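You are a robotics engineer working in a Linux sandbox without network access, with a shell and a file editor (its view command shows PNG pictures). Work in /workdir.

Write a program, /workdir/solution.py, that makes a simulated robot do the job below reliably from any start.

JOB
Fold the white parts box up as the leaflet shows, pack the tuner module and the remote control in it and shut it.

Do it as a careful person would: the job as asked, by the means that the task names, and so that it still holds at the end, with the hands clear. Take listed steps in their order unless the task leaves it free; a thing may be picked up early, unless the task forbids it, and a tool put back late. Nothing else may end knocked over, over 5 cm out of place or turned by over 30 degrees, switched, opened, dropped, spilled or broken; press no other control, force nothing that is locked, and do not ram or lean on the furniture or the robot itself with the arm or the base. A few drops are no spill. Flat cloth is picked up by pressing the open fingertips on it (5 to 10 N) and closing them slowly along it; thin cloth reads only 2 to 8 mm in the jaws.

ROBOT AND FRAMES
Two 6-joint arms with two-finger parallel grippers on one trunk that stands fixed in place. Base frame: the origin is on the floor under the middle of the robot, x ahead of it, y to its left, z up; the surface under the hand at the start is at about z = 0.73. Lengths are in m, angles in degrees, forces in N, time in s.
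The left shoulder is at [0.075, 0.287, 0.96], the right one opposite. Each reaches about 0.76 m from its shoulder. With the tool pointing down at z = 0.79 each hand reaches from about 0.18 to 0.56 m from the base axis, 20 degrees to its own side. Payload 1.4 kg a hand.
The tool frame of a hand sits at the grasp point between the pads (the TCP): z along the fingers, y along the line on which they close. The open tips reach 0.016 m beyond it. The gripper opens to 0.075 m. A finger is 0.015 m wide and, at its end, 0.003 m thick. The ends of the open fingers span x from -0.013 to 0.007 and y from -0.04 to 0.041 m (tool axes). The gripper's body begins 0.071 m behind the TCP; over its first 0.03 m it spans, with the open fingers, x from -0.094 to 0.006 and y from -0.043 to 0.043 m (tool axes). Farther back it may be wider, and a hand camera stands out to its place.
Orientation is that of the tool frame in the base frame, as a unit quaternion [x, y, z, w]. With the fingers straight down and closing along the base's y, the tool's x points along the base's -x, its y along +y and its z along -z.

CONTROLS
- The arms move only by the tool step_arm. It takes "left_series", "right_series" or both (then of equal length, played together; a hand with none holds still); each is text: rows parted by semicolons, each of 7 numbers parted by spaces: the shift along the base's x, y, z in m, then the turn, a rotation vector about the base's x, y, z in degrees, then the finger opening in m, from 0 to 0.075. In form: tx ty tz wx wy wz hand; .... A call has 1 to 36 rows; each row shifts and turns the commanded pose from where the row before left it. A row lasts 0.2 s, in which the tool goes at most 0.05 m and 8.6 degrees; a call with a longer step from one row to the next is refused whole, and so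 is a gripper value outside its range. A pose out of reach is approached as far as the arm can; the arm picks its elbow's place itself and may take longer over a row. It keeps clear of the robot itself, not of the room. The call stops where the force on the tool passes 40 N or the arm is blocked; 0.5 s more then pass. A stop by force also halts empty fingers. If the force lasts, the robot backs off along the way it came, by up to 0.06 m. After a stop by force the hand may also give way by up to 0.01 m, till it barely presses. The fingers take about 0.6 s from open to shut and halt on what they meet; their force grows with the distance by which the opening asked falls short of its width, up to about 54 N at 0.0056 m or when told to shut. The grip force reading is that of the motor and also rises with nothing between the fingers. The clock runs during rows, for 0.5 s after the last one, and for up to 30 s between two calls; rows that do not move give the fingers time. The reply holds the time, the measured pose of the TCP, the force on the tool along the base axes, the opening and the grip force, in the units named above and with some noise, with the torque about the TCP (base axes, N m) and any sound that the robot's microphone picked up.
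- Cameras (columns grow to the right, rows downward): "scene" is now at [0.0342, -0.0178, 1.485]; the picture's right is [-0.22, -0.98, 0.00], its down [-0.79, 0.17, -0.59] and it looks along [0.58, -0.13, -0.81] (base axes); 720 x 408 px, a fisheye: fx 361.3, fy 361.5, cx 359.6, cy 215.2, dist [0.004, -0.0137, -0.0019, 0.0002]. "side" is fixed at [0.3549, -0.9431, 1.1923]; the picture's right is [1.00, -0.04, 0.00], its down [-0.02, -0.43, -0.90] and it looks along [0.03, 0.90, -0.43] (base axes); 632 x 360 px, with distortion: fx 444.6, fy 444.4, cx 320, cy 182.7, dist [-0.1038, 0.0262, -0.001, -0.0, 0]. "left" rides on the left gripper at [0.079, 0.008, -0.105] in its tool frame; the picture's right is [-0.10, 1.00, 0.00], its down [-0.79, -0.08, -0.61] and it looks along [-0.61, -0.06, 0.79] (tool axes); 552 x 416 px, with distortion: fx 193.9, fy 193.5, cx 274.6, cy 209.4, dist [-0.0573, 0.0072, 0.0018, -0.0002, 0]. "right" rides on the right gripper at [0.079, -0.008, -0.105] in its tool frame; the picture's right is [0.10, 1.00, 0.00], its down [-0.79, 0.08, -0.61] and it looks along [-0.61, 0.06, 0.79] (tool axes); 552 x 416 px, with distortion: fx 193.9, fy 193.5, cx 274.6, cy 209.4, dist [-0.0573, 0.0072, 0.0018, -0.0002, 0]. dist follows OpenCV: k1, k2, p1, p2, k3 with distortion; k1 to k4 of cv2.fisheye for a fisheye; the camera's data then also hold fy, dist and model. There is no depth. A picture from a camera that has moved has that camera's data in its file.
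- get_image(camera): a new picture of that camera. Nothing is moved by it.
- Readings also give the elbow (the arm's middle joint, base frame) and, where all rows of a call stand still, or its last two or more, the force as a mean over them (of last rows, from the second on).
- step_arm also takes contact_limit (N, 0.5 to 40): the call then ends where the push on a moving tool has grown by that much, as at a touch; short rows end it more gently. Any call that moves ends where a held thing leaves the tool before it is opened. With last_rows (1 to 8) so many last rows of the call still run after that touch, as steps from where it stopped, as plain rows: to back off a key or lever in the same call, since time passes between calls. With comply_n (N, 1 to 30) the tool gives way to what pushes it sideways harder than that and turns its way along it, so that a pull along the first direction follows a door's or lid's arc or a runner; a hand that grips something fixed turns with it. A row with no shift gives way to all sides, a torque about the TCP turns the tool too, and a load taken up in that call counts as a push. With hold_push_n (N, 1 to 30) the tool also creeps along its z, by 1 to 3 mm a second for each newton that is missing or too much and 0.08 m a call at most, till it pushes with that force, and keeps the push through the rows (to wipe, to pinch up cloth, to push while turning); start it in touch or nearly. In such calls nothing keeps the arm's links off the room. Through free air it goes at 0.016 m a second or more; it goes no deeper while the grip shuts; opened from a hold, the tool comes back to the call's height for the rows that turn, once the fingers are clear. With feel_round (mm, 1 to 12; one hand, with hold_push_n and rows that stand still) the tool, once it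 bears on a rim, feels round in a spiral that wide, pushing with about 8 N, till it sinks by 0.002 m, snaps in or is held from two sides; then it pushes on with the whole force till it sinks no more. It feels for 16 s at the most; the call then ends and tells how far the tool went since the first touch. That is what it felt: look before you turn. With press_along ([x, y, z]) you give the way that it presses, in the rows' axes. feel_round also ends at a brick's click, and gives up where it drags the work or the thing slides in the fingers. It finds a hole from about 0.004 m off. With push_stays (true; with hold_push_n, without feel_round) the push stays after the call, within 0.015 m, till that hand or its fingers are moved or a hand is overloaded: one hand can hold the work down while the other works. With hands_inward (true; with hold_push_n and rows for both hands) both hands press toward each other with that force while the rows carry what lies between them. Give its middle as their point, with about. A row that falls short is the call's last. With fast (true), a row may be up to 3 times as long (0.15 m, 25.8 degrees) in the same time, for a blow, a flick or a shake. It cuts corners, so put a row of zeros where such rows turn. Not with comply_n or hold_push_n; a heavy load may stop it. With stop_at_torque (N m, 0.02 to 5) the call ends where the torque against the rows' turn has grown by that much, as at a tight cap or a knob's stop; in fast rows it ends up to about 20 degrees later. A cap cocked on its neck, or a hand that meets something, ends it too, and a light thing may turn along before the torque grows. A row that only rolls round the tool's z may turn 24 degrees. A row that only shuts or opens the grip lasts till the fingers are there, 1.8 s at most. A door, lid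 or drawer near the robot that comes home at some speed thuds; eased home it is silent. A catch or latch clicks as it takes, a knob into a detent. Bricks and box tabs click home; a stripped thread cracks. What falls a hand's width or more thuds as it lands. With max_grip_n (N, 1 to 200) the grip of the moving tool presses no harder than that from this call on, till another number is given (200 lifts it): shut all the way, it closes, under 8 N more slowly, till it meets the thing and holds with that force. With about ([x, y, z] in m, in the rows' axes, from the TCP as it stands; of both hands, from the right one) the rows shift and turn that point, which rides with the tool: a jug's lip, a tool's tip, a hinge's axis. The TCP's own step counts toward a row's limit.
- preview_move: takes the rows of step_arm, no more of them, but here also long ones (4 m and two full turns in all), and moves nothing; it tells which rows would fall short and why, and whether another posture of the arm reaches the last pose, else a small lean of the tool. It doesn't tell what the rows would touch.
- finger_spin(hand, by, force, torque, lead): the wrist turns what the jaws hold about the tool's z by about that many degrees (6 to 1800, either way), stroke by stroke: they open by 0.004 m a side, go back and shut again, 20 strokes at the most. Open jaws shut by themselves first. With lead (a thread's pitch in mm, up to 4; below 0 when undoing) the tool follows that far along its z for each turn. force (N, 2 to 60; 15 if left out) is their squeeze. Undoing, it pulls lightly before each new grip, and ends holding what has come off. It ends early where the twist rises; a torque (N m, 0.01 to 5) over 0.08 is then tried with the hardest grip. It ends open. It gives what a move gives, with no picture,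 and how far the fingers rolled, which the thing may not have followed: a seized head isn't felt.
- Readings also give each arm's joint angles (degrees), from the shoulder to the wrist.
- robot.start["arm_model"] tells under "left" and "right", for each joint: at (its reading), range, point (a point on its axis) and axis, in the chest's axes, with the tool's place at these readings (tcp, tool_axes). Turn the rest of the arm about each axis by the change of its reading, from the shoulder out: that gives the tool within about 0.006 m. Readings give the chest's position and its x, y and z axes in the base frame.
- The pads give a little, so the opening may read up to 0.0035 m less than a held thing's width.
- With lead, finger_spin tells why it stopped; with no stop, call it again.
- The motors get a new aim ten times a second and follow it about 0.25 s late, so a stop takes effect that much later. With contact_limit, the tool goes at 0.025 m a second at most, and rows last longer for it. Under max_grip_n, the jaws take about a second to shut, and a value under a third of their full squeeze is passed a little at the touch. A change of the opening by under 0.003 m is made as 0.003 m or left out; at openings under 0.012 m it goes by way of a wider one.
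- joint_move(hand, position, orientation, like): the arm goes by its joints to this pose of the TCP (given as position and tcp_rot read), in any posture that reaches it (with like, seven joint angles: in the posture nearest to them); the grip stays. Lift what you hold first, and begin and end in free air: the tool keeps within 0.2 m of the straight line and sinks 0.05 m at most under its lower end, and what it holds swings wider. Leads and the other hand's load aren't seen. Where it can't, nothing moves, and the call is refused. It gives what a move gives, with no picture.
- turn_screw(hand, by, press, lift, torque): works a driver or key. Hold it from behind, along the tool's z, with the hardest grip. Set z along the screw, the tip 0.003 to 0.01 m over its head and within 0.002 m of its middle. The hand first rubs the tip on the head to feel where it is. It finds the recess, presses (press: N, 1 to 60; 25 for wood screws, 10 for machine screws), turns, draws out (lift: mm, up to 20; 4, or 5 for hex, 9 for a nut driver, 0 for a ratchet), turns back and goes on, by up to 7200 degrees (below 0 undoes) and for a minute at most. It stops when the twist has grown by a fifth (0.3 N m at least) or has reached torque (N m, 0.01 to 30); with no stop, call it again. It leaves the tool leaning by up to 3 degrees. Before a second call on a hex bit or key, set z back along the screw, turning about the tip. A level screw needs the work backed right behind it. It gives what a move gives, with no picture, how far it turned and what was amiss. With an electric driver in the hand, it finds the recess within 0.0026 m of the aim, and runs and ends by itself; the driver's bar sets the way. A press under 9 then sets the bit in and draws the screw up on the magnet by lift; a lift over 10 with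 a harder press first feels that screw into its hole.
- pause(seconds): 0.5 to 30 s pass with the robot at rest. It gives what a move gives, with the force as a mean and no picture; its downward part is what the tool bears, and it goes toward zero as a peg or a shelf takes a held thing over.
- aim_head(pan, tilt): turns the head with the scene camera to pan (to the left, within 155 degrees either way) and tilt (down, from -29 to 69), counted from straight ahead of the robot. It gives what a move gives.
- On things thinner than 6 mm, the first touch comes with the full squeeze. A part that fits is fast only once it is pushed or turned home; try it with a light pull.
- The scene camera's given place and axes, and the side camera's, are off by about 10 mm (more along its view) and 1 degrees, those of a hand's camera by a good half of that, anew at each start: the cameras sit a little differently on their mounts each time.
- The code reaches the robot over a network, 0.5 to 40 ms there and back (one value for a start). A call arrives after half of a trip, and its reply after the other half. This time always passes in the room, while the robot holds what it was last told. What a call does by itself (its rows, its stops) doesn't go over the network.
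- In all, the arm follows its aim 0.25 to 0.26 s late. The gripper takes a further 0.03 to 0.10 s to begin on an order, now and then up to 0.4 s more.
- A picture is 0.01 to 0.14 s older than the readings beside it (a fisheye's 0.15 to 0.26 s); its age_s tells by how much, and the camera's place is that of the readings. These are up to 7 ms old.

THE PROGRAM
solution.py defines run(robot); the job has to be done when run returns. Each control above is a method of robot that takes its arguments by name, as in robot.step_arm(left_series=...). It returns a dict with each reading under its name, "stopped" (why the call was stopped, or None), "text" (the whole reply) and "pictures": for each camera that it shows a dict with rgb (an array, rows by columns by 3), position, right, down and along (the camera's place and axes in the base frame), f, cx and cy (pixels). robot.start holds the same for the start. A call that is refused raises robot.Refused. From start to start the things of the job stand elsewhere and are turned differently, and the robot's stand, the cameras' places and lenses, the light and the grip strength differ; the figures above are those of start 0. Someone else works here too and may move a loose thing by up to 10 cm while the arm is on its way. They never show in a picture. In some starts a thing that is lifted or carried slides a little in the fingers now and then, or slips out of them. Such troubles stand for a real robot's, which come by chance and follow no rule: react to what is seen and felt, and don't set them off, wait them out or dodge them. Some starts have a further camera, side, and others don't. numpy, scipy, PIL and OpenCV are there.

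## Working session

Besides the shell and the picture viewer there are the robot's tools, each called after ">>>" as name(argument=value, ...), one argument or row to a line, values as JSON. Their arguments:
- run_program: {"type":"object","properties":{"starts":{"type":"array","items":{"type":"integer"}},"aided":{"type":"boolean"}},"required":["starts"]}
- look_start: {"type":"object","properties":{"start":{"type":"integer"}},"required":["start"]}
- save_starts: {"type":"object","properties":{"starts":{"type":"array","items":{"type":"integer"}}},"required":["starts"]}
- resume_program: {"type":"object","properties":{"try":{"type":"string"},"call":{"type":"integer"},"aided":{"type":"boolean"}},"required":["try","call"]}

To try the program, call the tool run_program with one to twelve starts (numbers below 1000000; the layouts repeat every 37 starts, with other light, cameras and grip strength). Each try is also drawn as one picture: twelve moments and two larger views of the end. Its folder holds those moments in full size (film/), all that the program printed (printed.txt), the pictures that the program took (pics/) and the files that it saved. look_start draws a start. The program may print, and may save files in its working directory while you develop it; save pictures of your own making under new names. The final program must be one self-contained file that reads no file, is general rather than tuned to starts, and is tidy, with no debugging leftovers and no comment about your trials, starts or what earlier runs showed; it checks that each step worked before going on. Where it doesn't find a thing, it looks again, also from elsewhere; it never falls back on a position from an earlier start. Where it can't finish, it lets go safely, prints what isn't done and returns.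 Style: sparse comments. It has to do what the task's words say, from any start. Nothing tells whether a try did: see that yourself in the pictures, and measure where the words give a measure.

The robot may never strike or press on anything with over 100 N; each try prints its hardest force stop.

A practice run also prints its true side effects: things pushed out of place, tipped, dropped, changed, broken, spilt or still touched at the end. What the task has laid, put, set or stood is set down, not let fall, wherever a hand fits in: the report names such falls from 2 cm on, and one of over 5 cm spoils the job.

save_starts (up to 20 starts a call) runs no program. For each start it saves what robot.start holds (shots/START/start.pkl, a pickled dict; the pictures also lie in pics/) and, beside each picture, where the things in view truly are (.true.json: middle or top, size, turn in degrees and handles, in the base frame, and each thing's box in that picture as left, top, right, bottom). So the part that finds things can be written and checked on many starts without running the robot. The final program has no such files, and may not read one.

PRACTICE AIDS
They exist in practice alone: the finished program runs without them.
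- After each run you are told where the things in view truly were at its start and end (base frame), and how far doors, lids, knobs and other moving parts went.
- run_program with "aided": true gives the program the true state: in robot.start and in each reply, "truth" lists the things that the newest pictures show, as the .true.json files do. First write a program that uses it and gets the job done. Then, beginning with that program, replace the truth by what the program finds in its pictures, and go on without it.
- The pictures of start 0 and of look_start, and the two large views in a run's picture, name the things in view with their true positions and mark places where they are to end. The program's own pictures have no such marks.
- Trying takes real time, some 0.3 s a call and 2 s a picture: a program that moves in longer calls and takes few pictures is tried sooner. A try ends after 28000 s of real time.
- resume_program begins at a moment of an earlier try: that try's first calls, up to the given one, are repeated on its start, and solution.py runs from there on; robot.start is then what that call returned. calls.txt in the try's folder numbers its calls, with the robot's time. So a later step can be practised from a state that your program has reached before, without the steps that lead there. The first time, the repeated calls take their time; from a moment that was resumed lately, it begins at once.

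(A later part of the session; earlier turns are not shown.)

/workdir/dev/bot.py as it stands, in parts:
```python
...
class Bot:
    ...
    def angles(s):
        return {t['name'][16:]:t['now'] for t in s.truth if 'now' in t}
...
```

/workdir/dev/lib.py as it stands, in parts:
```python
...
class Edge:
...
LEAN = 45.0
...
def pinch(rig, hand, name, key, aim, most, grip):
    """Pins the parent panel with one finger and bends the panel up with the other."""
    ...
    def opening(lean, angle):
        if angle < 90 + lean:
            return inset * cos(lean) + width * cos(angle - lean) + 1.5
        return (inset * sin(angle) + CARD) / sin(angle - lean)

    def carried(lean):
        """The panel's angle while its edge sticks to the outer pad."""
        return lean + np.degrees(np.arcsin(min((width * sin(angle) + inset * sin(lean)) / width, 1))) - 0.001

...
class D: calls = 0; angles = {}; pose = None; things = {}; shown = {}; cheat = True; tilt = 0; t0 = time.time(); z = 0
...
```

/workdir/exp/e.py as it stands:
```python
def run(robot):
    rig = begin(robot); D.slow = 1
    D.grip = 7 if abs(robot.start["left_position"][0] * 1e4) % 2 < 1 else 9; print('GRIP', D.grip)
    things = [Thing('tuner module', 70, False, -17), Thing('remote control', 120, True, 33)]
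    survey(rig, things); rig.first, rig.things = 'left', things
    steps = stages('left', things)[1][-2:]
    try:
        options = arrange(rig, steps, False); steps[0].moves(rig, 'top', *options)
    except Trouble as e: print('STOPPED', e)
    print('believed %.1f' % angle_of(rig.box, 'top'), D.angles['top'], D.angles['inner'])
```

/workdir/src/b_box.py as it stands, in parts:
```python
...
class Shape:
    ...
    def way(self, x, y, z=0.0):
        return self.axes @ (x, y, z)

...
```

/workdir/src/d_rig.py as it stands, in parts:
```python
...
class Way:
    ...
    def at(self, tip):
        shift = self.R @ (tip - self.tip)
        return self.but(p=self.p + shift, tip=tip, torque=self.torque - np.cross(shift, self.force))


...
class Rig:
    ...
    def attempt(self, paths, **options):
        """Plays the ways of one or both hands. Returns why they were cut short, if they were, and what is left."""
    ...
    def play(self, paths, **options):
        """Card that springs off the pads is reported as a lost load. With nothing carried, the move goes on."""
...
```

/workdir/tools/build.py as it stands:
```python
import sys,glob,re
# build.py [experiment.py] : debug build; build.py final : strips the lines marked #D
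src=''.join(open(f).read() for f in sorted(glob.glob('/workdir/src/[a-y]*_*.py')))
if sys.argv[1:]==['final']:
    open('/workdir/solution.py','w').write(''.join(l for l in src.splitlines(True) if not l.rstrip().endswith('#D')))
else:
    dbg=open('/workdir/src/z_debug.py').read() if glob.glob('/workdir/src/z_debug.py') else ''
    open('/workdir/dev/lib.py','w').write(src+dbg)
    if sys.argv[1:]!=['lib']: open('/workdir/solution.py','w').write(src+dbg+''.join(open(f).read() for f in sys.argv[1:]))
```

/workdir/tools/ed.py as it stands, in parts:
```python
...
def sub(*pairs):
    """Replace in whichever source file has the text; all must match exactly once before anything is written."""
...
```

```bash
cd /workdir && cat src/g_walls.py && diff /tmp/src_083/f_fold.py src/f_fold.py
```

```text
# The least angle at which an ear has to stay, and how far it is bent for that.
EARS = {'front': (78, 150), 'back': (88, 167)}
EAR_GRIPS = [(-1, 30, 12, 0), (-1, 41, 3, 0), (-1, 41, 12, 0), (1, 30, 3, 0), (1, 30, 12, 0), (1, -12, 12, 0),
             *itertools.product([1], (0, 15), (3, 12), (0, -20, 20))]


def corner(ear):
    return (1 if 'right' in ear else -1), (1 if 'back' in ear else -1)


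def sweeping(box, ear, key, angle, slack=14.0, height=24.0, out=0.0, push=0.0):
    """One finger against an ear at this angle, the other outside the ear's side wall."""
    (s, t), (side, pitch, lean, twist) = corner(ear), key
    R = rot(box.way(0, s) * lean) @ attitude(azimuth(box.way(0, -t * side)) + twist, azimuth(box.way(0, t)), pitch)
    opening, normal = 6 + slack + 42 * sin(angle), vec(s * cos(angle), t * sin(angle), 0)
    tip = TIP + (6 * side, -np.sign(R[:, 1] @ box.way(s, 0)) * (opening / 2 + 3 * (angle < 90)), 0)
    spot = vec(s * (98 + out - 42 * sin(angle)), t * (68.3 + 42 * cos(angle)), height) + normal * CARD / 2
    return Way(box.point(*spot), R, tip, opening, box.way(*-normal * push))


def cracking(box, ear, key, angle, height=14.0, out=0.0, push=0.0):
    """The outer pad against the ear. Pushed any higher, the side wall tips in and the ear jams on the floor."""
    (s, t), way = corner(ear), sweeping(box, ear, key, angle, 0, height, out, push)
    opening = np.interp(angle, (-50, 0), (OPEN, 45))
    tip = TIP + (6 * key[0], np.sign(way.R[:, 1] @ box.way(s, 0)) * opening / 2, 0)
    return way.moved(box.way(0, t * 6 * cos(angle))).but(opening=opening, tip=tip)


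def righting(box, ear, key, out, height, push=0.0):
    """The outer finger against the ear's side wall."""
    (s, t), R = corner(ear), sweeping(box, ear, key, 90).R
    tip = TIP + (6 * key[0], np.sign(R[:, 1] @ box.way(s, 0)) * 20, 0)
    return Way(box.point(s * (98 + out), t * min(30, 36 - key[1] * 0.4), height), R, tip, 40.0, box.way(-s * push, 0))


def plan_ear(rig, box, ear):
    card, workers = box.standing(family(PANELS[ear][0])), []
    for hand, key in itertools.product(HANDS, EAR_GRIPS):
        side, pitch, lean, twist = key
        ways = [cracking(box, ear, key, -55, out=12), sweeping(box, ear, key, 0, 0, 55), cracking(box, ear, key, 60),
                sweeping(box, ear, key, 90, push=2), sweeping(box, ear, key, 160, 0)]
        ways += [righting(box, ear, key, -1, 42, 3.5)] * ('back' in ear)
        cost = abs(pitch - (8 if side > 0 else 35)) / 60 + 0.4 * (side < 0) + abs(lean - 6) / 50 + abs(twist) / 50
        workers.append(Option(rig, hand, key, ways, card, cost))
    return with_holder(rig, box, workers, [(0, -corner(ear)[1] * y, CARD) for y in (50, 100, 150)], box.standing())


def right_wall(rig, hand, ear, key):
    """Pushes a side wall in till its ears stand on the floor. The crease's friction keeps it there."""
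    way = functools.partial(righting, rig.box, ear, key)
    rig.go(hand, way(22, 85), way(22, 60), way(20, 42), way(10, 42, 1), way(3, 42, 2), way(0, 42, 3), way(-1, 42, 3.5))
    note(rig, hand, 'nudged')  #D
    rig.go(hand, way(0, 42, 1.5), way(3, 42), way(14, 42), way(14, 85))
    note(rig, hand, 'left')  #D
    rig.belief.expect(PANELS[ear][0], 89, 3)


def fold_ear(rig, ear, worker, holder):
    """Sweeps an ear round and squeezes it against its side wall, while the other hand holds the box."""
    hand, key, wall, (least, top) = worker.hand, worker.key, PANELS[ear][0], EARS[ear.split()[1]]

    def way(*state, **more):
        return sweeping(rig.box, ear, key, *state, **more)

    def astride(angle, *state):
        return cracking(rig.box, ear, key, angle, *state)

    def push(rows):
        rig.play({hand: rows})
        if norm(rig.arms[hand].here().p - rows[-1].p) > 22:
            raise Trouble(f'the {ear} jammed')
    rig.park(hand)
    hold(rig, holder)
    rig.approach(hand, astride(0, 85, -25))
    for k in range(4):
        angle = rig.box.angles[ear]
        if k and angle >= least:
            break
        if angle < 30:
            start, low = np.clip(angle - 25, -110, -55), 7 + 7 * sin(max(key[1], 0))
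            rows = through(rig.arms[hand].way, astride(start, 85, 12))
            rows += line(rows[-1], astride(start, low + 1, 12), 5)
            push(rows + [astride(a, low + max(a, 0) / 5, 12 * min(a, 0) / start, 2) for a in np.linspace(start, 70, 14)])
            note(rig, hand, 'cracked')  #D
            rig.belief.expect(ear, 35, 12)
            rig.go(hand, astride(45, 20), astride(35, 24, 8), astride(35, 80, 8))
        out, start = 24 * np.tan(np.radians(key[2])), np.clip(angle - 35, 0, 45)
        rows = through(rig.arms[hand].way, way(start, 0, 80, 10))
        rows += line(rows[-1], way(start, 0, 22, 10), 4)
        push(rows + [way(a, min(a / 6, 8), max(21 - a / 5, 12 + a / 10), push=2) for a in np.linspace(start, 110, 9)])
        note(rig, hand, 'swept')  #D
        rows = [way(110 + (top - 110) * t, 8 * min(1.2 - 1.2 * t, 1), out=out * t, push=2 * (1 - t)) for t in np.linspace(1 / 6, 1, 6)]
        rig.play({hand: rows + [rows[-1]] * 2})
        note(rig, hand, 'top')  #D
        rig.call('pause', seconds=8)
        rows = [way(a, 3 + (top - a) / 10, out=out) for a in np.linspace(top, 60, 9)]
        above = way(55, 16, 85, out)
        rig.play({hand: rows + through(rows[-1], above, above.moved(rig.box.way(corner(ear)[0] * -35, 0)))})
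        note(rig, hand, 'up')  #D
        rig.belief.expect(ear, 0.58 * top, 12)
        rig.belief.expect(wall, 83, 5)
        rig.look(hand)
    if min(rig.box.angles[name] for name in family(wall)) > 60:
        right_wall(rig, hand, ear, key)
    rig.park(hand)
    release(rig, holder.hand)


def nudging(box, panel, key, y, lean, opening=0.0, push=0.0, ahead=0.0, facing=1):
    """The leading fingertip on a panel's outer face, at this y of the flat blank, the hand leaning outward."""
    (place, side, pitch), k, inward = key, NAMES.index(panel), box.way(0, facing)
    camera = azimuth(box.way(side, 0))
    R = rot(np.cross(inward, Z) * lean) @ attitude(camera, camera, pitch)
    tip = TIP + (6 * np.sign(pitch), np.sign(R[:, 1] @ inward) * (opening / 2 + 1.5), 0)
    return Way(box.on(k, vec(place, y, 0)), R, tip, opening, box.R[k, :, 2] * push + inward * ahead)


NUDGES = list(itertools.product((0, -20, 20), (1, -1), (-25, -12, 0, 12, 25)))


def rolling(box, key, front, roll, reach, *state):
    return nudging(box.folded({'front': front, 'top': roll / 2, 'inner': roll / 2}), 'inner', key, -136.4 - reach, *state)


def plan_roll(rig, box):
    states = [(0, 12, 70, 40), (15, 27, 46, 40, 0, 3), (90, 40, 42, 22, 70, 3), (90, 100, 38, 18, 62, 4, 1),
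              (90, 180, 42, 0, 10, 0, 4)]
    card = box.standing(family('front') + ['right front ear', 'left front ear'])
    swept = np.concatenate([box.folded({'front': 90, 'top': a, 'inner': a}).standing() for a in (20, 45)])
    workers = [Option(rig, hand, key, [rolling(box, key, *state) for state in states], card, abs(key[0]) / 100 + abs(key[2]) / 60)
               for hand in HANDS for key in NUDGES]
    return with_holder(rig, box, workers, [(x, y, CARD) for y in (35, 20, 50) for x in (0, -40, 40)], swept)


def between(*states, count):
    """States that run evenly from each of these to the next."""
    return [state for a, b in zip(states, states[1:]) for state in np.linspace(a, b, count + 1)[1:]]


def rock_home(rig, hand, astride):
    """The tabs jam on the floor under a plain squeeze. Rocking the grip walks them to their slots."""
    arm = rig.arms[hand]

    def rocked(lean):
        return astride.but(R=rot(rig.box.way(lean, 0)) @ astride.R, opening=0.0, force=-Z * 4)

    def rock(*grips):
        for grip in grips:
            if 'click' not in rig.heard and arm.width > 5:
                lean = 9 if arm.width > 15 else 7
                rig.go(hand, rocked(lean), rocked(-lean), rocked(0), max_grip_n=grip)
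                note(rig, hand, 'rocked', grip)  #D
    rig.heard = ''
    rig.play({hand: [rocked(0)] * 4}, max_grip_n=25)
    rock(*[25] * 7, *[40] * 5)
    rig.go(hand, rocked(-6), rocked(0))
    free = astride.but(opening=30.0)
    rig.play({hand: [free] * 3 + line(free, free.moved(Z * 70), 4)}, max_grip_n=200)
    note(rig, hand, 'open')  #D
    return 'click' in rig.heard


def roll_front(rig, worker, holder):
    """Raises the front wall, rolls its top over the ears and squeezes the inner wall home."""
    hand, key = worker.hand, worker.key

    def way(*state):
        return rolling(rig.box, key, *state)

    def course():
        """The ways that lead to the inner wall's outer face, and the states that stand the front wall up."""
        box, front, roll = rig.box, rig.box.angles['front'], angle_of(rig.box, 'top')
        if front + roll > 110:
            touch = way(front, roll, 44, 45, OPEN)
            return [touch.moved(box.way(0, -14, 22)), touch], [
                (front, roll, 44, 45, 52, 0, 0), (89, roll + 5, 44, 20, 50, 2, 1), (90, max(100, roll + 10), 44, 16, 52, 4.5, 1)]
        under = way(front, roll, 56, 40).moved(box.way(0, 0, -12))
        under = under.moved(Z * max(TABLE + 5 - under.p[2], 0)).but(force=-Z * 1.5)
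        return [under.moved(box.way(0, -22, 10)), under.moved(box.way(0, -14)), under.moved(box.way(0, 7))], [
            (front, roll, 48, 40, 0, 0, 0), (max(front, 15), roll + 15, 47, 40, 0, 2, 0),
            (max(front, 45), roll + 22, 47, 35, 0, 2, 0), (max(front, 70), roll + 24, 46, 28, 35, 2, 0),
            (88, roll + 26, 46, 22, 70, 2.3, 0), (88, max(75, roll + 30), 44, 20, 72, 4, -1),
            (89, max(100, roll + 35), 44, 18, 66, 4.5, 0)]
    rig.park(hand)
    hold(rig, holder)
    rig.approach(hand, course()[0][0].moved(rig.box.way(0, -7, 50)).but(force=ZERO))
    entry, states = course()
    states += [(90, 122, 45, 12, 51, 4.5, 2), (90, 141, 44, 7, 38, 3, 3), (90, 153, 43, 3, 29, 1.5, 3), (90, 166, 41, 0, 18, 0, 2)]
    rig.go(hand, *entry[:-1])
    rig.go(hand, entry[-1])
    note(rig, hand, 'entry')  #D
    for k in range(len(states) - 1) if getattr(D, 'slow', 0) else ():  #D
        rig.play({hand: [way(*state) for state in between(*states[k:k + 2], count=5)]}); note(rig, hand, states[k + 1])  #D
    if getattr(D, 'slow', 0): states = states[-1:] * 2  #D
    rig.play({hand: [way(*state) for state in between(*states, count=5)]})
    note(rig, hand, 'rolled')  #D
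    if not rock_home(rig, hand, way(90, 180, 42, 0, 10).at(TIP)):
        rig.belief.expect('front', 55, 20)
        expect_fold(rig, 'top', 100, 20)
        raise Trouble('the tabs of the front wall did not click home')
    for name, angle in (('front', 90), ('top', 82), ('inner', 98), ('right side', 89), ('left side', 89),
                        ('right front ear', 90), ('left front ear', 90)):
        rig.belief.expect(name, angle, 1)
    rig.park(hand)
    release(rig, holder.hand)
16c16
< BENDS = {'side': (55, 90), 'wing': (55, 90), 'top': (10, 17), 'flap': (42, 55)}
---
> BENDS = {'side': (55, 90), 'wing': (55, 90), 'top': (9, 17), 'flap': (42, 55)}
65c65
< def pinch(rig, hand, name, key, aim, most):
---
> def pinch(rig, hand, name, key, aim, most, grip):
94,95c94,95
<     rig.play({hand: rows}, max_grip_n=16 if angle < 25 else 13)
<     rows = [way(first, opening(0, carried(0)), 22, torque, squeeze=bite)] * 4
---
>     rig.play({hand: rows}, max_grip_n=grip)
>     rows = [way(first, opening(0, carried(0)), 22, torque, squeeze=bite)] * (4 if grip > 8 else 6)
98c98
<         squeeze = min(bite + 2, span - end + 5 * (not slides)) + 3 * (name == 'top' and lean > most / 2)
---
>         squeeze = min(bite + 2, span - end + 5 * (not slides)) + 3 * (name == 'top')
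105a106,109
>     if name == 'top' and getattr(D, 'slow', 0):  #D
>         for k in range(3): rig.attempt({hand: rows[:1] * 2}); print('   bite', D.angles['top'], D.angles['inner'], 'g %.1f' % rig.arms[hand].width, rig.reply[hand + '_grip_force'])  #D
>         rows = rows[4 if grip > 8 else 6:]  #D
>         n = len(rows) - int(wait * 5) - 10; rig.attempt({hand: rows[:n]}); rows = rows[n:]; print('   peak', D.angles['top'], D.angles['inner'], 'g', rig.arms[hand].width, rig.reply[hand + '_grip_force'])  #D
133c137,143
<         pinch(rig, hand, name, key, aim, LEAN if aim > 30 else 28)
---
>         if name == 'top':
>             # A hard squeeze would break the inner crease first, which would then take the whole roll.
>             grip = 10 if max(angles) < 4 and len(angles) > 4 else 6
>             grip = D.grip  #D
>             pinch(rig, hand, name, key, aim, 28, grip)
>         else:
>             pinch(rig, hand, name, key, aim, LEAN, 16 if angles[-1] < 25 else 13)
```

```bash
cd /workdir && cp -r src /tmp/src_pre16 && PYTHONPATH=tools python - <<'E'
from ed import sub
sub(("def pinch(rig, hand, name, key, aim, most, grip):", "def pinch(rig, hand, name, key, aim, most):"),
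("""    rig.play({hand: rows}, max_grip_n=grip)
    rows = [way(first, opening(0, carried(0)), 22, torque, squeeze=bite)] * (4 if grip > 8 else 6)
""", """    grip = 16 if angle < 25 else 13
    rig.play({hand: rows}, max_grip_n=grip)
    rows = [way(first, opening(0, carried(0)), 22, torque, squeeze=bite)] * 4
    if name == 'top':
        # A hard squeeze in the lift would break the inner crease, which would then take the whole roll.
        rig.attempt({hand: rows})
        print('   bite', D.angles['top'], D.angles['inner'], 'g %.1f' % rig.arms[hand].width, rig.reply[hand + '_grip_force'])  #D
        rows, grip = rows[:1], 8
        grip = getattr(D, 'grip', 8)  #D
"""),
("""        for k in range(3): rig.attempt({hand: rows[:1] * 2}); print('   bite', D.angles['top'], D.angles['inner'], 'g %.1f' % rig.arms[hand].width, rig.reply[hand + '_grip_force'])  #D
        rows = rows[4 if grip > 8 else 6:]  #D
""", ""),
("rig.attempt({hand: rows[:n]}); rows = rows[n:]", "rig.attempt({hand: rows[:n]}, max_grip_n=grip); rows = rows[n:]"),
("    if rig.attempt({hand: rows})[0]:\n        here = rig.arms[hand].way.at(rows[0].tip", "    if rig.attempt({hand: rows}, max_grip_n=grip)[0]:\n        here = rig.arms[hand].way.at(rows[0].tip"),
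("""        if name == 'top':
            # A hard squeeze would break the inner crease first, which would then take the whole roll.
            grip = 10 if max(angles) < 4 and len(angles) > 4 else 6
            grip = D.grip  #D
            pinch(rig, hand, name, key, aim, 28, grip)
        else:
            pinch(rig, hand, name, key, aim, LEAN, 16 if angles[-1] < 25 else 13)
""", """        pinch(rig, hand, name, key, aim, 28 if name == 'top' else LEAN)
"""))
E
grep -n "def attempt" -A32 src/d_rig.py; grep -n "def play" -A16 src/d_rig.py; cat /tmp/split.py
```

```text
133:    def attempt(self, paths, **options):
134-        """Plays the ways of one or both hands. Returns why they were cut short, if they were, and what is left."""
135-        count = max(map(len, paths.values()))
136-        paths = {hand: list(ways) + [ways[-1]] * (count - len(ways)) for hand, ways in paths.items()}
137-        poses = {hand: [self.arms[hand].command, *self.arms[hand].commands(ways)] for hand, ways in paths.items()}
138-        rows, aims, stop, reached = {hand: [] for hand in paths}, [], None, count - 1
139-        for k in range(count):
140-            steps = {hand: (p[k + 1][0] - p[k][0], rotvec(p[k + 1][1] @ p[k][1].T)) for hand, p in poses.items()}
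141-            parts = int(max(max(norm(shift) / 48, norm(turn) / 8.4) for shift, turn in steps.values())) + 1
142-            aims += [k] * parts
143-            for hand, (shift, turn) in steps.items():
144-                row = *shift / parts / 1000, *turn / parts, np.clip(paths[hand][k].opening, 0, OPEN) / 1000
145-                rows[hand] += [' '.join(f'{v:.6f}' for v in row)] * parts
146-        for i in range(0, len(aims), 36):
147-            reply = self.call('step_arm', **{hand + '_series': ';'.join(rows[hand][i:i + 36]) for hand in rows}, **options)
148-            stop = reply['stopped'] or 'out of reach' in reply['text'] and 'out of reach'
149-            if stop:
150-                row = re.search(r'row (\d+)', stop)
151-                reached = aims[min(i + (int(row[1]) - 1 if row else 0), len(aims) - 1)]
152-                break
153-        for hand in paths:
154-            arm = self.arms[hand]
155-            arm.command, arm.way = poses[hand][-1], paths[hand][-1]
156-            if stop:
157-                arm.way = arm.here().but(opening=arm.width)
158-        if stop == 'out of reach':
159-            for hand in paths:
160-                self.rest(hand)
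161-        elif stop:
162-            for arm in self.arms.values():
163-                arm.command = arm.pose
164-        return stop, {hand: ways[reached:] for hand, ways in paths.items()}
165-
166:    def play(self, paths, **options):
167-        """Card that springs off the pads is reported as a lost load. With nothing carried, the move goes on."""
168-        for _ in range(5):
169-            stop, paths = self.attempt(paths, **options)
170-            if not stop:
171-                return
172-            if 'left the tool' not in stop or self.carrying:
173-                break
174-            for hand, arm in self.arms.items():
175-                if arm.way.force.any():
176-                    self.attempt({hand: line(arm.way.but(force=ZERO), arm.way)})
177-        raise Trouble(f'a move was cut short: {stop}')
178-
179-    def go(self, hand, *ways, **options):
180-        self.play({hand: through(self.arms[hand].way, *ways)}, **options)
181-
182-    def rest(self, hand):
import re,glob,sys
for f in sorted(glob.glob('runs/0[6-9]*/log.txt')):
    A={}; key=None; out=[]
    for l in open(f):
        m=re.search(r'== bend the top of the front wall (\(.*?\))',l)
        if m: key=m.group(1)
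        if '|' in l:
            for n,v in re.findall(r'\b(top|inner|front) (-?\d+)',l.split('|',1)[1]): A[n]=int(v)
        if 'inset 6' in l: out.append('p%d/%d'%(A.get('top',0),A.get('inner',0)))
        if ' entry ' in l: out.append('E z%s'%l.split('tip')[1].split()[2])
        if ' rolled ' in l: out.append('R%d/%d/%d'%(A.get('front',0),A.get('top',0),A.get('inner',0)))
        if 'did not click' in l: out.append('FAIL')
    if out: print(f.split('/')[1],key,*out[:14])
```

```bash
cd /workdir && python tools/build.py exp/e.py
```

```text
(no output)
```

>>> run_program(
  starts=[183,220,77,89,185,216,72],
  aided=true,
)

```text
start 183: the program ran to its end; ended at 73 s after 34 calls; force stops 0; side effects: none; picture: runs/088_start183/film.png
truly, at the start (base frame, m): white parts box middle [0.495, -0.036, 0.731], turned 12.0 degrees; tuner module middle [0.559, 0.385, 0.738], turned 132.0 degrees; white parts box inside top [0.495, -0.034, 0.733], turned 12.0 degrees; remote control middle [0.509, -0.469, 0.738], turned -153.0 degrees; white parts box left front ear middle [0.393, -0.158, 0.731], turned to -0.0 degrees (shut 90.0, open 0.0); white parts box left lid wing middle [0.341, 0.135, 0.731], turned to 0.0 degrees (shut 90.0, open 0.0); white parts box inner wall middle [0.53, -0.197, 0.731], turned to -0.0 degrees (shut 90.0, open 0.0); white parts box wall top middle [0.523, -0.166, 0.731], turned to -0.0 degrees (shut 90.0, open 0.0); white parts box left back ear middle [0.352, 0.033, 0.731], turned to 0.0 degrees (shut 90.0, open 0.0); white parts box front wall middle [0.516, -0.135, 0.731], turned to -0.0 degrees (shut 90.0, open 0.0); white parts box left side middle [0.372, -0.063, 0.731], turned to 0.0 degrees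 (shut 90.0, open 0.0); white parts box lid middle [0.453, 0.156, 0.731], turned to -0.0 degrees (shut 90.0, open 0.0); white parts box back wall middle [0.474, 0.062, 0.731], turned to -0.0 degrees (shut 90.0, open 0.0); white parts box lid flap middle [0.434, 0.245, 0.731], turned to -0.0 degrees (shut 90.0, open 0.0); white parts box right front ear middle [0.638, -0.105, 0.731], turned to -0.0 degrees (shut 90.0, open 0.0); white parts box right lid wing middle [0.564, 0.183, 0.731], turned to 0.0 degrees (shut 90.0, open 0.0)
truly, at the end (base frame, m): white parts box middle [0.494, -0.038, 0.732], turned 12.0 degrees; tuner module middle [0.559, 0.385, 0.738], turned 132.0 degrees; white parts box inside top [0.494, -0.036, 0.733], turned 12.0 degrees; remote control middle [0.509, -0.469, 0.738], turned -153.0 degrees; white parts box inner wall middle [0.529, -0.198, 0.737], turned to 6.2 degrees (shut 90.0, open 0.0); white parts box wall top middle [0.522, -0.168, 0.732], turned to 4.1 degrees (shut 90.0, open 0.0); white parts box front wall middle [0.515, -0.136, 0.732], turned to -0.0 degrees (shut 90.0, open 0.0); white parts box left front ear middle [0.392, -0.159, 0.732], turned to 0.2 degrees (shut 90.0, open 0.0); white parts box right front ear middle [0.637, -0.107, 0.732], turned to 0.1 degrees (shut 90.0, open 0.0); white parts box left side middle [0.371, -0.064, 0.732], turned to 0.0 degrees (shut 90.0, open 0.0); white parts box right side middle [0.617, -0.011, 0.732], turned to 0.0 degrees (shut 90.0, open 0.0); white parts box lid flap middle [0.434, 0.243, 0.732], turned to -0.0 degrees (shut 90.0, open 0.0); white parts box back wall middle [0.473, 0.061, 0.732], turned to -0.0 degrees (shut 90.0, open 0.0); white parts box left back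 ear middle [0.351, 0.031, 0.732], turned to 0.0 degrees (shut 90.0, open 0.0); white parts box left lid wing middle [0.341, 0.133, 0.732], turned to 0.0 degrees (shut 90.0, open 0.0); white parts box right back ear middle [0.596, 0.084, 0.732], turned to 0.0 degrees (shut 90.0, open 0.0)
truly, parts that move: white parts box left front ear turns from 90 (shut) to 0 (open) degrees: -0 at the start, -0 to 0.2 on the way, 0.2 at the end; white parts box left lid wing turns from 90 (shut) to 0 (open) degrees: 0 at the start, 0 to 0 on the way, 0 at the end; white parts box inner wall turns from 90 (shut) to 0 (open) degrees: -0 at the start, -0.1 to 19.6 on the way, 6.2 at the end; white parts box wall top turns from 90 (shut) to 0 (open) degrees: -0 at the start, -0 to 19.4 on the way, 4.1 at the end; white parts box left back ear turns from 90 (shut) to 0 (open) degrees: 0 at the start, 0 to 0 on the way, 0 at the end; white parts box front wall turns from 90 (shut) to 0 (open) degrees: -0 at the start, -0.2 to -0 on the way, -0 at the end; white parts box left side turns from 90 (shut) to 0 (open) degrees: 0 at the start, 0 to 0.1 on the way, 0 at the end; white parts box lid turns from 90 (shut) to 0 (open) degrees: -0 at the start, -0 to -0 on the way, -0 at the end

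start 220: the program ran to its end; ended at 180 s after 93 calls; force stops 0; side effects: none; picture: runs/088_start220/film.png
truly, at the start (base frame, m): white parts box middle [0.495, -0.036, 0.731], turned 12.0 degrees; tuner module middle [0.559, 0.385, 0.738], turned 132.0 degrees; white parts box inside top [0.495, -0.034, 0.733], turned 12.0 degrees; remote control middle [0.509, -0.469, 0.738], turned -153.0 degrees; white parts box left lid wing middle [0.341, 0.135, 0.731], turned to 0.0 degrees (shut 90.0, open 0.0); white parts box lid middle [0.453, 0.156, 0.731], turned to -0.0 degrees (shut 90.0, open 0.0); white parts box lid flap middle [0.434, 0.245, 0.731], turned to -0.0 degrees (shut 90.0, open 0.0); white parts box left back ear middle [0.352, 0.033, 0.731], turned to 0.0 degrees (shut 90.0, open 0.0); white parts box back wall middle [0.474, 0.062, 0.731], turned to -0.0 degrees (shut 90.0, open 0.0); white parts box right lid wing middle [0.564, 0.183, 0.731], turned to 0.0 degrees (shut 90.0, open 0.0); green magnet ring middle [0.388, -0.586, 0.745], turned -78.0 degrees; white parts box left side middle [0.372, -0.063, 0.731], turned to 0.0 degrees (shut 90.0, open 0.0); white parts box right back ear middle [0.597, 0.086, 0.731], turned to 0.0 degrees (shut 90.0, open 0.0); blue magnet ring middle [0.388, -0.652, 0.745], turned -78.0 degrees; spacer ring middle [0.488, -0.585, 0.745], turned -90.0 degrees; white parts box right side middle [0.618, -0.009, 0.731], turned to -0.0 degrees (shut 90.0, open 0.0)
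truly, at the end (base frame, m): white parts box middle [0.491, -0.035, 0.732], turned 11.0 degrees; tuner module middle [0.559, 0.385, 0.738], turned 132.0 degrees; white parts box inside top [0.491, -0.033, 0.733], turned 11.0 degrees; remote control middle [0.509, -0.469, 0.738], turned -153.0 degrees; white parts box inner wall middle [0.524, -0.196, 0.736], turned to -1.0 degrees (shut 90.0, open 0.0); white parts box wall top middle [0.518, -0.165, 0.732], turned to 8.7 degrees (shut 90.0, open 0.0); white parts box front wall middle [0.511, -0.134, 0.732], turned to -0.2 degrees (shut 90.0, open 0.0); white parts box left front ear middle [0.388, -0.155, 0.732], turned to 0.7 degrees (shut 90.0, open 0.0); white parts box right front ear middle [0.634, -0.105, 0.732], turned to 0.2 degrees (shut 90.0, open 0.0); white parts box left side middle [0.368, -0.06, 0.732], turned to 0.1 degrees (shut 90.0, open 0.0); white parts box right side middle [0.614, -0.01, 0.732], turned to 0.1 degrees (shut 90.0, open 0.0); white parts box lid flap middle [0.434, 0.247, 0.732], turned to 0.0 degrees (shut 90.0, open 0.0); white parts box back wall middle [0.471, 0.064, 0.731], turned to 0.1 degrees (shut 90.0, open 0.0); white parts box left lid wing middle [0.34, 0.138, 0.732], turned to 0.0 degrees (shut 90.0, open 0.0); white parts box left back ear middle [0.349, 0.036, 0.732], turned to 0.1 degrees (shut 90.0, open 0.0); white parts box right back ear middle [0.595, 0.086, 0.732], turned to 0.1 degrees (shut 90.0, open 0.0)
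truly, parts that move: white parts box left lid wing turns from 90 (shut) to 0 (open) degrees: 0 at the start, 0 to 0 on the way, 0 at the end; white parts box lid turns from 90 (shut) to 0 (open) degrees: -0 at the start, -0 to -0 on the way, -0 at the end; white parts box lid flap turns from 90 (shut) to 0 (open) degrees: -0 at the start, -0 to -0 on the way, 0 at the end; white parts box left back ear turns from 90 (shut) to 0 (open) degrees: 0 at the start, 0 to 0.1 on the way, 0.1 at the end; white parts box back wall turns from 90 (shut) to 0 (open) degrees: -0 at the start, -0.1 to 0.1 on the way, 0.1 at the end; white parts box right lid wing turns from 90 (shut) to 0 (open) degrees: 0 at the start, 0 to 0 on the way, 0 at the end; white parts box left side turns from 90 (shut) to 0 (open) degrees: 0 at the start, 0 to 0.1 on the way, 0.1 at the end; white parts box right back ear turns from 90 (shut) to 0 (open) degrees: 0 at the start, 0 to 0.1 on the way, 0.1 at the end

start 77: the program ran to its end; ended at 62 s after 33 calls; force stops 0; side effects: none; picture: runs/088_start77/film.png
truly, at the start (base frame, m): white parts box middle [0.401, 0.124, 0.731], turned 177.0 degrees; tuner module middle [0.42, 0.398, 0.738], turned 146.0 degrees; white parts box inside top [0.401, 0.122, 0.733], turned 177.0 degrees; remote control middle [0.313, -0.347, 0.738], turned 104.0 degrees; spacer ring middle [0.388, -0.485, 0.745], turned -90.0 degrees; green magnet ring middle [0.288, -0.486, 0.745], turned -78.0 degrees; red magnet ring middle [0.383, -0.55, 0.745], turned -105.0 degrees; blue magnet ring middle [0.288, -0.552, 0.745], turned -78.0 degrees; ring board middle [0.338, -0.585, 0.737], turned -90.0 degrees; green magnet ring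 middle [0.383, -0.618, 0.745], turned -105.0 degrees; magnet carrier middle [0.528, -0.5, 0.751], turned -90.0 degrees; spacer ring middle [0.293, -0.619, 0.745], turned -90.0 degrees; yoke clamp middle [0.528, -0.58, 0.734], turned -90.0 degrees; blue magnet ring middle [0.383, -0.684, 0.745], turned -105.0 degrees; red magnet ring middle [0.288, -0.686, 0.745], turned -78.0 degrees; deflection yoke middle [0.523, -0.67, 0.753], turned -55.0 degrees
truly, at the end (base frame, m): white parts box middle [0.401, 0.126, 0.732], turned 177.0 degrees; tuner module middle [0.42, 0.398, 0.738], turned 146.0 degrees; white parts box inside top [0.401, 0.124, 0.733], turned 177.0 degrees; remote control middle [0.313, -0.347, 0.738], turned 104.0 degrees; white parts box inner wall middle [0.41, 0.29, 0.738], turned to 3.4 degrees (shut 90.0, open 0.0); white parts box wall top middle [0.409, 0.259, 0.732], turned to 8.0 degrees (shut 90.0, open 0.0); white parts box front wall middle [0.407, 0.227, 0.732], turned to -0.0 degrees (shut 90.0, open 0.0); white parts box left front ear middle [0.532, 0.217, 0.732], turned to 0.0 degrees (shut 90.0, open 0.0); white parts box right front ear middle [0.281, 0.23, 0.732], turned to 0.0 degrees (shut 90.0, open 0.0); white parts box left side middle [0.527, 0.119, 0.732], turned to 0.0 degrees (shut 90.0, open 0.0); white parts box right side middle [0.276, 0.133, 0.732], turned to 0.0 degrees (shut 90.0, open 0.0); green magnet ring middle [0.288, -0.486, 0.745], turned -78.0 degrees; spacer ring middle [0.388, -0.485, 0.745], turned -90.0 degrees; white parts box back wall middle [0.396, 0.025, 0.731], turned to 0.0 degrees (shut 90.0, open 0.0); white parts box lid flap middle [0.386, -0.161, 0.731], turned to 0.0 degrees (shut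 90.0, open 0.0); blue magnet ring middle [0.288, -0.552, 0.745], turned -78.0 degrees
truly, parts that move: white parts box right front ear turns from 90 (shut) to 0 (open) degrees: -0 at the start, -0 to -0 on the way, 0 at the end; white parts box inner wall turns from 90 (shut) to 0 (open) degrees: -0 at the start, -0 to 16.7 on the way, 3.4 at the end; white parts box wall top turns from 90 (shut) to 0 (open) degrees: -0 at the start, -0 to 23.5 on the way, 8 at the end; white parts box front wall turns from 90 (shut) to 0 (open) degrees: -0 at the start, -0.2 to -0 on the way, -0 at the end; white parts box lid flap turns from 90 (shut) to 0 (open) degrees: -0 at the start, -0 to -0 on the way, 0 at the end; white parts box right side turns from 90 (shut) to 0 (open) degrees: -0 at the start, -0 to -0 on the way, 0 at the end; white parts box right lid wing turns from 90 (shut) to 0 (open) degrees: 0 at the start, 0 to 0 on the way, 0 at the end; white parts box left front ear turns from 90 (shut) to 0 (open) degrees: -0 at the start, -0 to -0 on the way, 0 at the end

start 89: the program ran to its end; ended at 64 s after 33 calls; force stops 0; side effects: none; picture: runs/088_start89/film.png
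truly, at the start (base frame, m): white parts box middle [0.521, 0.059, 0.731], turned 168.0 degrees; tuner module middle [0.584, 0.329, 0.738], turned 64.0 degrees; white parts box inside top [0.521, 0.058, 0.733], turned 168.0 degrees; remote control middle [0.553, -0.365, 0.738], turned 137.0 degrees; white parts box right lid wing middle [0.369, -0.113, 0.731], turned to 0.0 degrees (shut 90.0, open 0.0); white parts box right back ear middle [0.378, -0.011, 0.731], turned to 0.0 degrees (shut 90.0, open 0.0); white parts box lid middle [0.481, -0.133, 0.731], turned to -0.0 degrees (shut 90.0, open 0.0); white parts box lid flap middle [0.462, -0.222, 0.731], turned to -0.0 degrees (shut 90.0, open 0.0); white parts box back wall middle [0.501, -0.039, 0.731], turned to -0.0 degrees (shut 90.0, open 0.0); white parts box right side middle [0.398, 0.085, 0.731], turned to -0.0 degrees (shut 90.0, open 0.0); white parts box right front ear middle [0.419, 0.181, 0.731], turned to -0.0 degrees (shut 90.0, open 0.0); white parts box left lid wing middle [0.592, -0.159, 0.731], turned to 0.0 degrees (shut 90.0, open 0.0); white parts box left back ear middle [0.624, -0.062, 0.731], turned to 0.0 degrees (shut 90.0, open 0.0); white parts box front wall middle [0.542, 0.158, 0.731], turned to -0.0 degrees (shut 90.0, open 0.0); white parts box wall top middle [0.549, 0.19, 0.731], turned to -0.0 degrees (shut 90.0, open 0.0); white parts box inner wall middle [0.555, 0.221, 0.731], turned to -0.0 degrees (shut 90.0, open 0.0)
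truly, at the end (base frame, m): white parts box middle [0.522, 0.06, 0.732], turned 168.0 degrees; tuner module middle [0.584, 0.329, 0.738], turned 64.0 degrees; white parts box inside top [0.521, 0.058, 0.733], turned 168.0 degrees; remote control middle [0.553, -0.365, 0.738], turned 137.0 degrees; white parts box inner wall middle [0.555, 0.221, 0.738], turned to 4.0 degrees (shut 90.0, open 0.0); white parts box wall top middle [0.549, 0.191, 0.732], turned to 7.2 degrees (shut 90.0, open 0.0); white parts box front wall middle [0.542, 0.159, 0.732], turned to -0.1 degrees (shut 90.0, open 0.0); white parts box left front ear middle [0.664, 0.13, 0.732], turned to 0.0 degrees (shut 90.0, open 0.0); white parts box right front ear middle [0.418, 0.181, 0.732], turned to 0.0 degrees (shut 90.0, open 0.0); white parts box left side middle [0.645, 0.035, 0.732], turned to 0.0 degrees (shut 90.0, open 0.0); white parts box right side middle [0.398, 0.086, 0.732], turned to 0.0 degrees (shut 90.0, open 0.0); white parts box back wall middle [0.501, -0.039, 0.731], turned to 0.0 degrees (shut 90.0, open 0.0); green magnet ring middle [0.388, -0.536, 0.745], turned -78.0 degrees; white parts box lid flap middle [0.463, -0.221, 0.732], turned to 0.0 degrees (shut 90.0, open 0.0); leaflet middle [0.796, 0.045, 0.863], turned -100.0 degrees; white parts box left back ear middle [0.625, -0.061, 0.732], turned to 0.0 degrees (shut 90.0, open 0.0)
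truly, parts that move: white parts box right lid wing turns from 90 (shut) to 0 (open) degrees: 0 at the start, 0 to 0 on the way, 0 at the end; white parts box right back ear turns from 90 (shut) to 0 (open) degrees: 0 at the start, 0 to 0 on the way, 0 at the end; white parts box lid turns from 90 (shut) to 0 (open) degrees: -0 at the start, -0 to -0 on the way, -0 at the end; white parts box lid flap turns from 90 (shut) to 0 (open) degrees: -0 at the start, -0 to -0 on the way, 0 at the end; white parts box back wall turns from 90 (shut) to 0 (open) degrees: -0 at the start, -0 to -0 on the way, 0 at the end; white parts box right side turns from 90 (shut) to 0 (open) degrees: -0 at the start, -0 to -0 on the way, 0 at the end; white parts box right front ear turns from 90 (shut) to 0 (open) degrees: -0 at the start, -0 to -0 on the way, 0 at the end; white parts box left lid wing turns from 90 (shut) to 0 (open) degrees: 0 at the start, 0 to 0 on the way, 0 at the end

start 185: the program ran to its end; ended at 108 s after 57 calls; force stops 0; side effects: none; picture: runs/088_start185/film.png
truly, at the start (base frame, m): white parts box middle [0.469, -0.008, 0.731], turned 152.0 degrees; tuner module middle [0.459, 0.279, 0.738], turned -118.0 degrees; white parts box inside top [0.468, -0.009, 0.733], turned 152.0 degrees; remote control middle [0.363, -0.421, 0.738], turned -89.0 degrees; white parts box right front ear middle [0.403, 0.137, 0.731], turned to -0.0 degrees (shut 90.0, open 0.0); white parts box right side middle [0.357, 0.05, 0.731], turned to -0.0 degrees (shut 90.0, open 0.0); white parts box front wall middle [0.515, 0.082, 0.731], turned to -0.0 degrees (shut 90.0, open 0.0); white parts box wall top middle [0.53, 0.11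, 0.731], turned to -0.0 degrees (shut 90.0, open 0.0); white parts box inner wall middle [0.545, 0.139, 0.731], turned to -0.0 degrees (shut 90.0, open 0.0); white parts box right lid wing middle [0.275, -0.132, 0.731], turned to 0.0 degrees (shut 90.0, open 0.0); white parts box right back ear middle [0.312, -0.036, 0.731], turned to 0.0 degrees (shut 90.0, open 0.0); white parts box lid middle [0.378, -0.182, 0.731], turned to 0.0 degrees (shut 90.0, open 0.0); white parts box lid flap middle [0.336, -0.262, 0.731], turned to -0.0 degrees (shut 90.0, open 0.0); white parts box back wall middle [0.422, -0.097, 0.731], turned to -0.0 degrees (shut 90.0, open 0.0); white parts box left lid wing middle [0.477, -0.237, 0.731], turned to 0.0 degrees (shut 90.0, open 0.0); white parts box left front ear middle [0.625, 0.021, 0.731], turned to -0.0 degrees (shut 90.0, open 0.0)
truly, at the end (base frame, m): white parts box middle [0.471, -0.002, 0.732], turned 153.0 degrees; tuner module middle [0.459, 0.279, 0.738], turned -118.0 degrees; white parts box inside top [0.471, -0.003, 0.733], turned 153.0 degrees; remote control middle [0.363, -0.421, 0.738], turned -89.0 degrees; white parts box inner wall middle [0.547, 0.144, 0.738], turned to -1.0 degrees (shut 90.0, open 0.0); white parts box wall top middle [0.533, 0.116, 0.732], turned to 11.3 degrees (shut 90.0, open 0.0); white parts box front wall middle [0.518, 0.088, 0.732], turned to -0.0 degrees (shut 90.0, open 0.0); white parts box left front ear middle [0.628, 0.027, 0.732], turned to 0.1 degrees (shut 90.0, open 0.0); white parts box right front ear middle [0.405, 0.143, 0.732], turned to 0.0 degrees (shut 90.0, open 0.0); white parts box left side middle [0.583, -0.06, 0.732], turned to 0.0 degrees (shut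 90.0, open 0.0); white parts box right side middle [0.36, 0.056, 0.732], turned to 0.0 degrees (shut 90.0, open 0.0); white parts box lid flap middle [0.339, -0.256, 0.732], turned to 0.0 degrees (shut 90.0, open 0.0); white parts box lid middle [0.381, -0.176, 0.731], turned to -0.0 degrees (shut 90.0, open 0.0); white parts box back wall middle [0.425, -0.091, 0.731], turned to 0.0 degrees (shut 90.0, open 0.0); white parts box left lid wing middle [0.48, -0.231, 0.732], turned to 0.0 degrees (shut 90.0, open 0.0); white parts box right lid wing middle [0.278, -0.126, 0.732], turned to 0.0 degrees (shut 90.0, open 0.0)
truly, parts that move: white parts box right front ear turns from 90 (shut) to 0 (open) degrees: -0 at the start, -0 to 0.1 on the way, 0 at the end; white parts box right side turns from 90 (shut) to 0 (open) degrees: -0 at the start, -0 to -0 on the way, 0 at the end; white parts box front wall turns from 90 (shut) to 0 (open) degrees: -0 at the start, -0.2 to -0 on the way, -0 at the end; white parts box wall top turns from 90 (shut) to 0 (open) degrees: -0 at the start, -0 to 26.6 on the way, 11.3 at the end; white parts box inner wall turns from 90 (shut) to 0 (open) degrees: -0 at the start, -1.5 to 14.9 on the way, -1 at the end; white parts box right lid wing turns from 90 (shut) to 0 (open) degrees: 0 at the start, 0 to 0 on the way, 0 at the end; white parts box right back ear turns from 90 (shut) to 0 (open) degrees: 0 at the start, 0 to 0.1 on the way, 0.1 at the end; white parts box lid turns from 90 (shut) to 0 (open) degrees: 0 at the start, 0 to 0 on the way, -0 at the end

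start 216: the program ran to its end; ended at 91 s after 46 calls; force stops 0; side effects: none; picture: runs/088_start216/film.png
truly, at the start (base frame, m): white parts box middle [0.36, 0.183, 0.731], turned -3.0 degrees; tuner module middle [0.36, 0.568, 0.738], turned 130.0 degrees; white parts box inside top [0.36, 0.185, 0.733], turned -3.0 degrees; remote control middle [0.3, -0.132, 0.738], turned 57.0 degrees; white parts box left front ear middle [0.229, 0.093, 0.731], turned to -0.0 degrees (shut 90.0, open 0.0); white parts box wall top middle [0.352, 0.051, 0.731], turned to -0.0 degrees (shut 90.0, open 0.0); white parts box inner wall middle [0.35, 0.019, 0.731], turned to -0.0 degrees (shut 90.0, open 0.0); white parts box front wall middle [0.354, 0.083, 0.731], turned to -0.0 degrees (shut 90.0, open 0.0); white parts box left side middle [0.235, 0.191, 0.731], turned to 0.0 degrees (shut 90.0, open 0.0); white parts box left lid wing middle [0.259, 0.389, 0.731], turned to 0.0 degrees (shut 90.0, open 0.0); white parts box right front ear middle [0.48, 0.079, 0.731], turned to -0.0 degrees (shut 90.0, open 0.0); white parts box lid flap middle [0.377, 0.47, 0.731], turned to -0.0 degrees (shut 90.0, open 0.0); white parts box left back ear middle [0.241, 0.288, 0.731], turned to 0.0 degrees (shut 90.0, open 0.0); white parts box right side middle [0.486, 0.176, 0.731], turned to -0.0 degrees (shut 90.0, open 0.0); white parts box back wall middle [0.366, 0.284, 0.731], turned to -0.0 degrees (shut 90.0, open 0.0); white parts box lid middle [0.372, 0.379, 0.731], turned to -0.0 degrees (shut 90.0, open 0.0)
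truly, at the end (base frame, m): white parts box middle [0.361, 0.184, 0.732], turned -3.0 degrees; tuner module middle [0.36, 0.568, 0.738], turned 130.0 degrees; white parts box inside top [0.361, 0.186, 0.733], turned -3.0 degrees; remote control middle [0.3, -0.132, 0.738], turned 57.0 degrees; white parts box inner wall middle [0.351, 0.02, 0.737], turned to -0.6 degrees (shut 90.0, open 0.0); white parts box wall top middle [0.353, 0.051, 0.732], turned to 9.3 degrees (shut 90.0, open 0.0); white parts box front wall middle [0.355, 0.083, 0.732], turned to -0.1 degrees (shut 90.0, open 0.0); white parts box right front ear middle [0.48, 0.08, 0.732], turned to 0.1 degrees (shut 90.0, open 0.0); white parts box left front ear middle [0.23, 0.094, 0.732], turned to 0.0 degrees (shut 90.0, open 0.0); green magnet ring middle [0.288, -0.386, 0.745], turned -78.0 degrees; spacer ring middle [0.388, -0.385, 0.745], turned -90.0 degrees; blue magnet ring middle [0.288, -0.452, 0.745], turned -78.0 degrees; white parts box right side middle [0.486, 0.177, 0.732], turned to 0.0 degrees (shut 90.0, open 0.0); white parts box left side middle [0.235, 0.191, 0.732], turned to 0.0 degrees (shut 90.0, open 0.0); red magnet ring middle [0.383, -0.45, 0.745], turned -105.0 degrees; ring board middle [0.338, -0.485, 0.737], turned -90.0 degrees
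truly, parts that move: white parts box left front ear turns from 90 (shut) to 0 (open) degrees: -0 at the start, -0 to -0 on the way, 0 at the end; white parts box wall top turns from 90 (shut) to 0 (open) degrees: -0 at the start, -0 to 24.2 on the way, 9.3 at the end; white parts box inner wall turns from 90 (shut) to 0 (open) degrees: -0 at the start, -1.5 to 14.5 on the way, -0.6 at the end; white parts box front wall turns from 90 (shut) to 0 (open) degrees: -0 at the start, -0.2 to -0 on the way, -0.1 at the end; white parts box left side turns from 90 (shut) to 0 (open) degrees: 0 at the start, 0 to 0 on the way, 0 at the end; white parts box left lid wing turns from 90 (shut) to 0 (open) degrees: 0 at the start, 0 to 0 on the way, 0 at the end; white parts box right front ear turns from 90 (shut) to 0 (open) degrees: -0 at the start, -0 to 0.1 on the way, 0.1 at the end; white parts box lid flap turns from 90 (shut) to 0 (open) degrees: -0 at the start, -0 to -0 on the way, -0 at the end

start 72: the program ran to its end; ended at 90 s after 46 calls; force stops 0; side effects: none; picture: runs/088_start72/film.png
truly, at the start (base frame, m): white parts box middle [0.495, -0.036, 0.731], turned 12.0 degrees; tuner module middle [0.559, 0.385, 0.738], turned 132.0 degrees; white parts box inside top [0.495, -0.034, 0.733], turned 12.0 degrees; remote control middle [0.509, -0.469, 0.738], turned -153.0 degrees; white parts box left front ear middle [0.393, -0.158, 0.731], turned to -0.0 degrees (shut 90.0, open 0.0); white parts box left side middle [0.372, -0.063, 0.731], turned to 0.0 degrees (shut 90.0, open 0.0); white parts box left lid wing middle [0.341, 0.135, 0.731], turned to 0.0 degrees (shut 90.0, open 0.0); white parts box left back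 ear middle [0.352, 0.033, 0.731], turned to 0.0 degrees (shut 90.0, open 0.0); white parts box front wall middle [0.516, -0.135, 0.731], turned to -0.0 degrees (shut 90.0, open 0.0); white parts box wall top middle [0.523, -0.166, 0.731], turned to -0.0 degrees (shut 90.0, open 0.0); white parts box inner wall middle [0.53, -0.197, 0.731], turned to -0.0 degrees (shut 90.0, open 0.0); white parts box lid middle [0.453, 0.156, 0.731], turned to -0.0 degrees (shut 90.0, open 0.0); white parts box back wall middle [0.474, 0.062, 0.731], turned to -0.0 degrees (shut 90.0, open 0.0); white parts box lid flap middle [0.434, 0.245, 0.731], turned to -0.0 degrees (shut 90.0, open 0.0); white parts box right front ear middle [0.638, -0.105, 0.731], turned to -0.0 degrees (shut 90.0, open 0.0); white parts box right lid wing middle [0.564, 0.183, 0.731], turned to 0.0 degrees (shut 90.0, open 0.0)
truly, at the end (base frame, m): white parts box middle [0.494, -0.038, 0.732], turned 12.0 degrees; tuner module middle [0.559, 0.385, 0.738], turned 132.0 degrees; white parts box inside top [0.494, -0.037, 0.733], turned 12.0 degrees; remote control middle [0.509, -0.469, 0.738], turned -153.0 degrees; white parts box inner wall middle [0.528, -0.199, 0.738], turned to 5.1 degrees (shut 90.0, open 0.0); white parts box wall top middle [0.522, -0.169, 0.732], turned to 6.2 degrees (shut 90.0, open 0.0); white parts box front wall middle [0.515, -0.137, 0.732], turned to -0.0 degrees (shut 90.0, open 0.0); white parts box left front ear middle [0.392, -0.16, 0.732], turned to 0.1 degrees (shut 90.0, open 0.0); white parts box right front ear middle [0.637, -0.108, 0.732], turned to 0.1 degrees (shut 90.0, open 0.0); white parts box left side middle [0.371, -0.064, 0.732], turned to 0.0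 degrees (shut 90.0, open 0.0); white parts box right side middle [0.617, -0.012, 0.732], turned to 0.0 degrees (shut 90.0, open 0.0); white parts box lid flap middle [0.435, 0.243, 0.731], turned to -0.0 degrees (shut 90.0, open 0.0); white parts box back wall middle [0.474, 0.06, 0.731], turned to 0.0 degrees (shut 90.0, open 0.0); white parts box left back ear middle [0.351, 0.031, 0.732], turned to 0.0 degrees (shut 90.0, open 0.0); white parts box left lid wing middle [0.342, 0.133, 0.732], turned to 0.0 degrees (shut 90.0, open 0.0); white parts box right back ear middle [0.597, 0.083, 0.732], turned to 0.0 degrees (shut 90.0, open 0.0)
truly, parts that move: white parts box left front ear turns from 90 (shut) to 0 (open) degrees: -0 at the start, -0 to 0.1 on the way, 0.1 at the end; white parts box left side turns from 90 (shut) to 0 (open) degrees: 0 at the start, 0 to 0 on the way, 0 at the end; white parts box left lid wing turns from 90 (shut) to 0 (open) degrees: 0 at the start, 0 to 0 on the way, 0 at the end; white parts box left back ear turns from 90 (shut) to 0 (open) degrees: 0 at the start, 0 to 0 on the way, 0 at the end; white parts box front wall turns from 90 (shut) to 0 (open) degrees: -0 at the start, -0.2 to -0 on the way, -0 at the end; white parts box wall top turns from 90 (shut) to 0 (open) degrees: -0 at the start, -0 to 20.5 on the way, 6.2 at the end; white parts box inner wall turns from 90 (shut) to 0 (open) degrees: -0 at the start, -1.5 to 18.2 on the way, 5.1 at the end; white parts box lid turns from 90 (shut) to 0 (open) degrees: -0 at the start, -0 to -0 on the way, -0 at the end
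```

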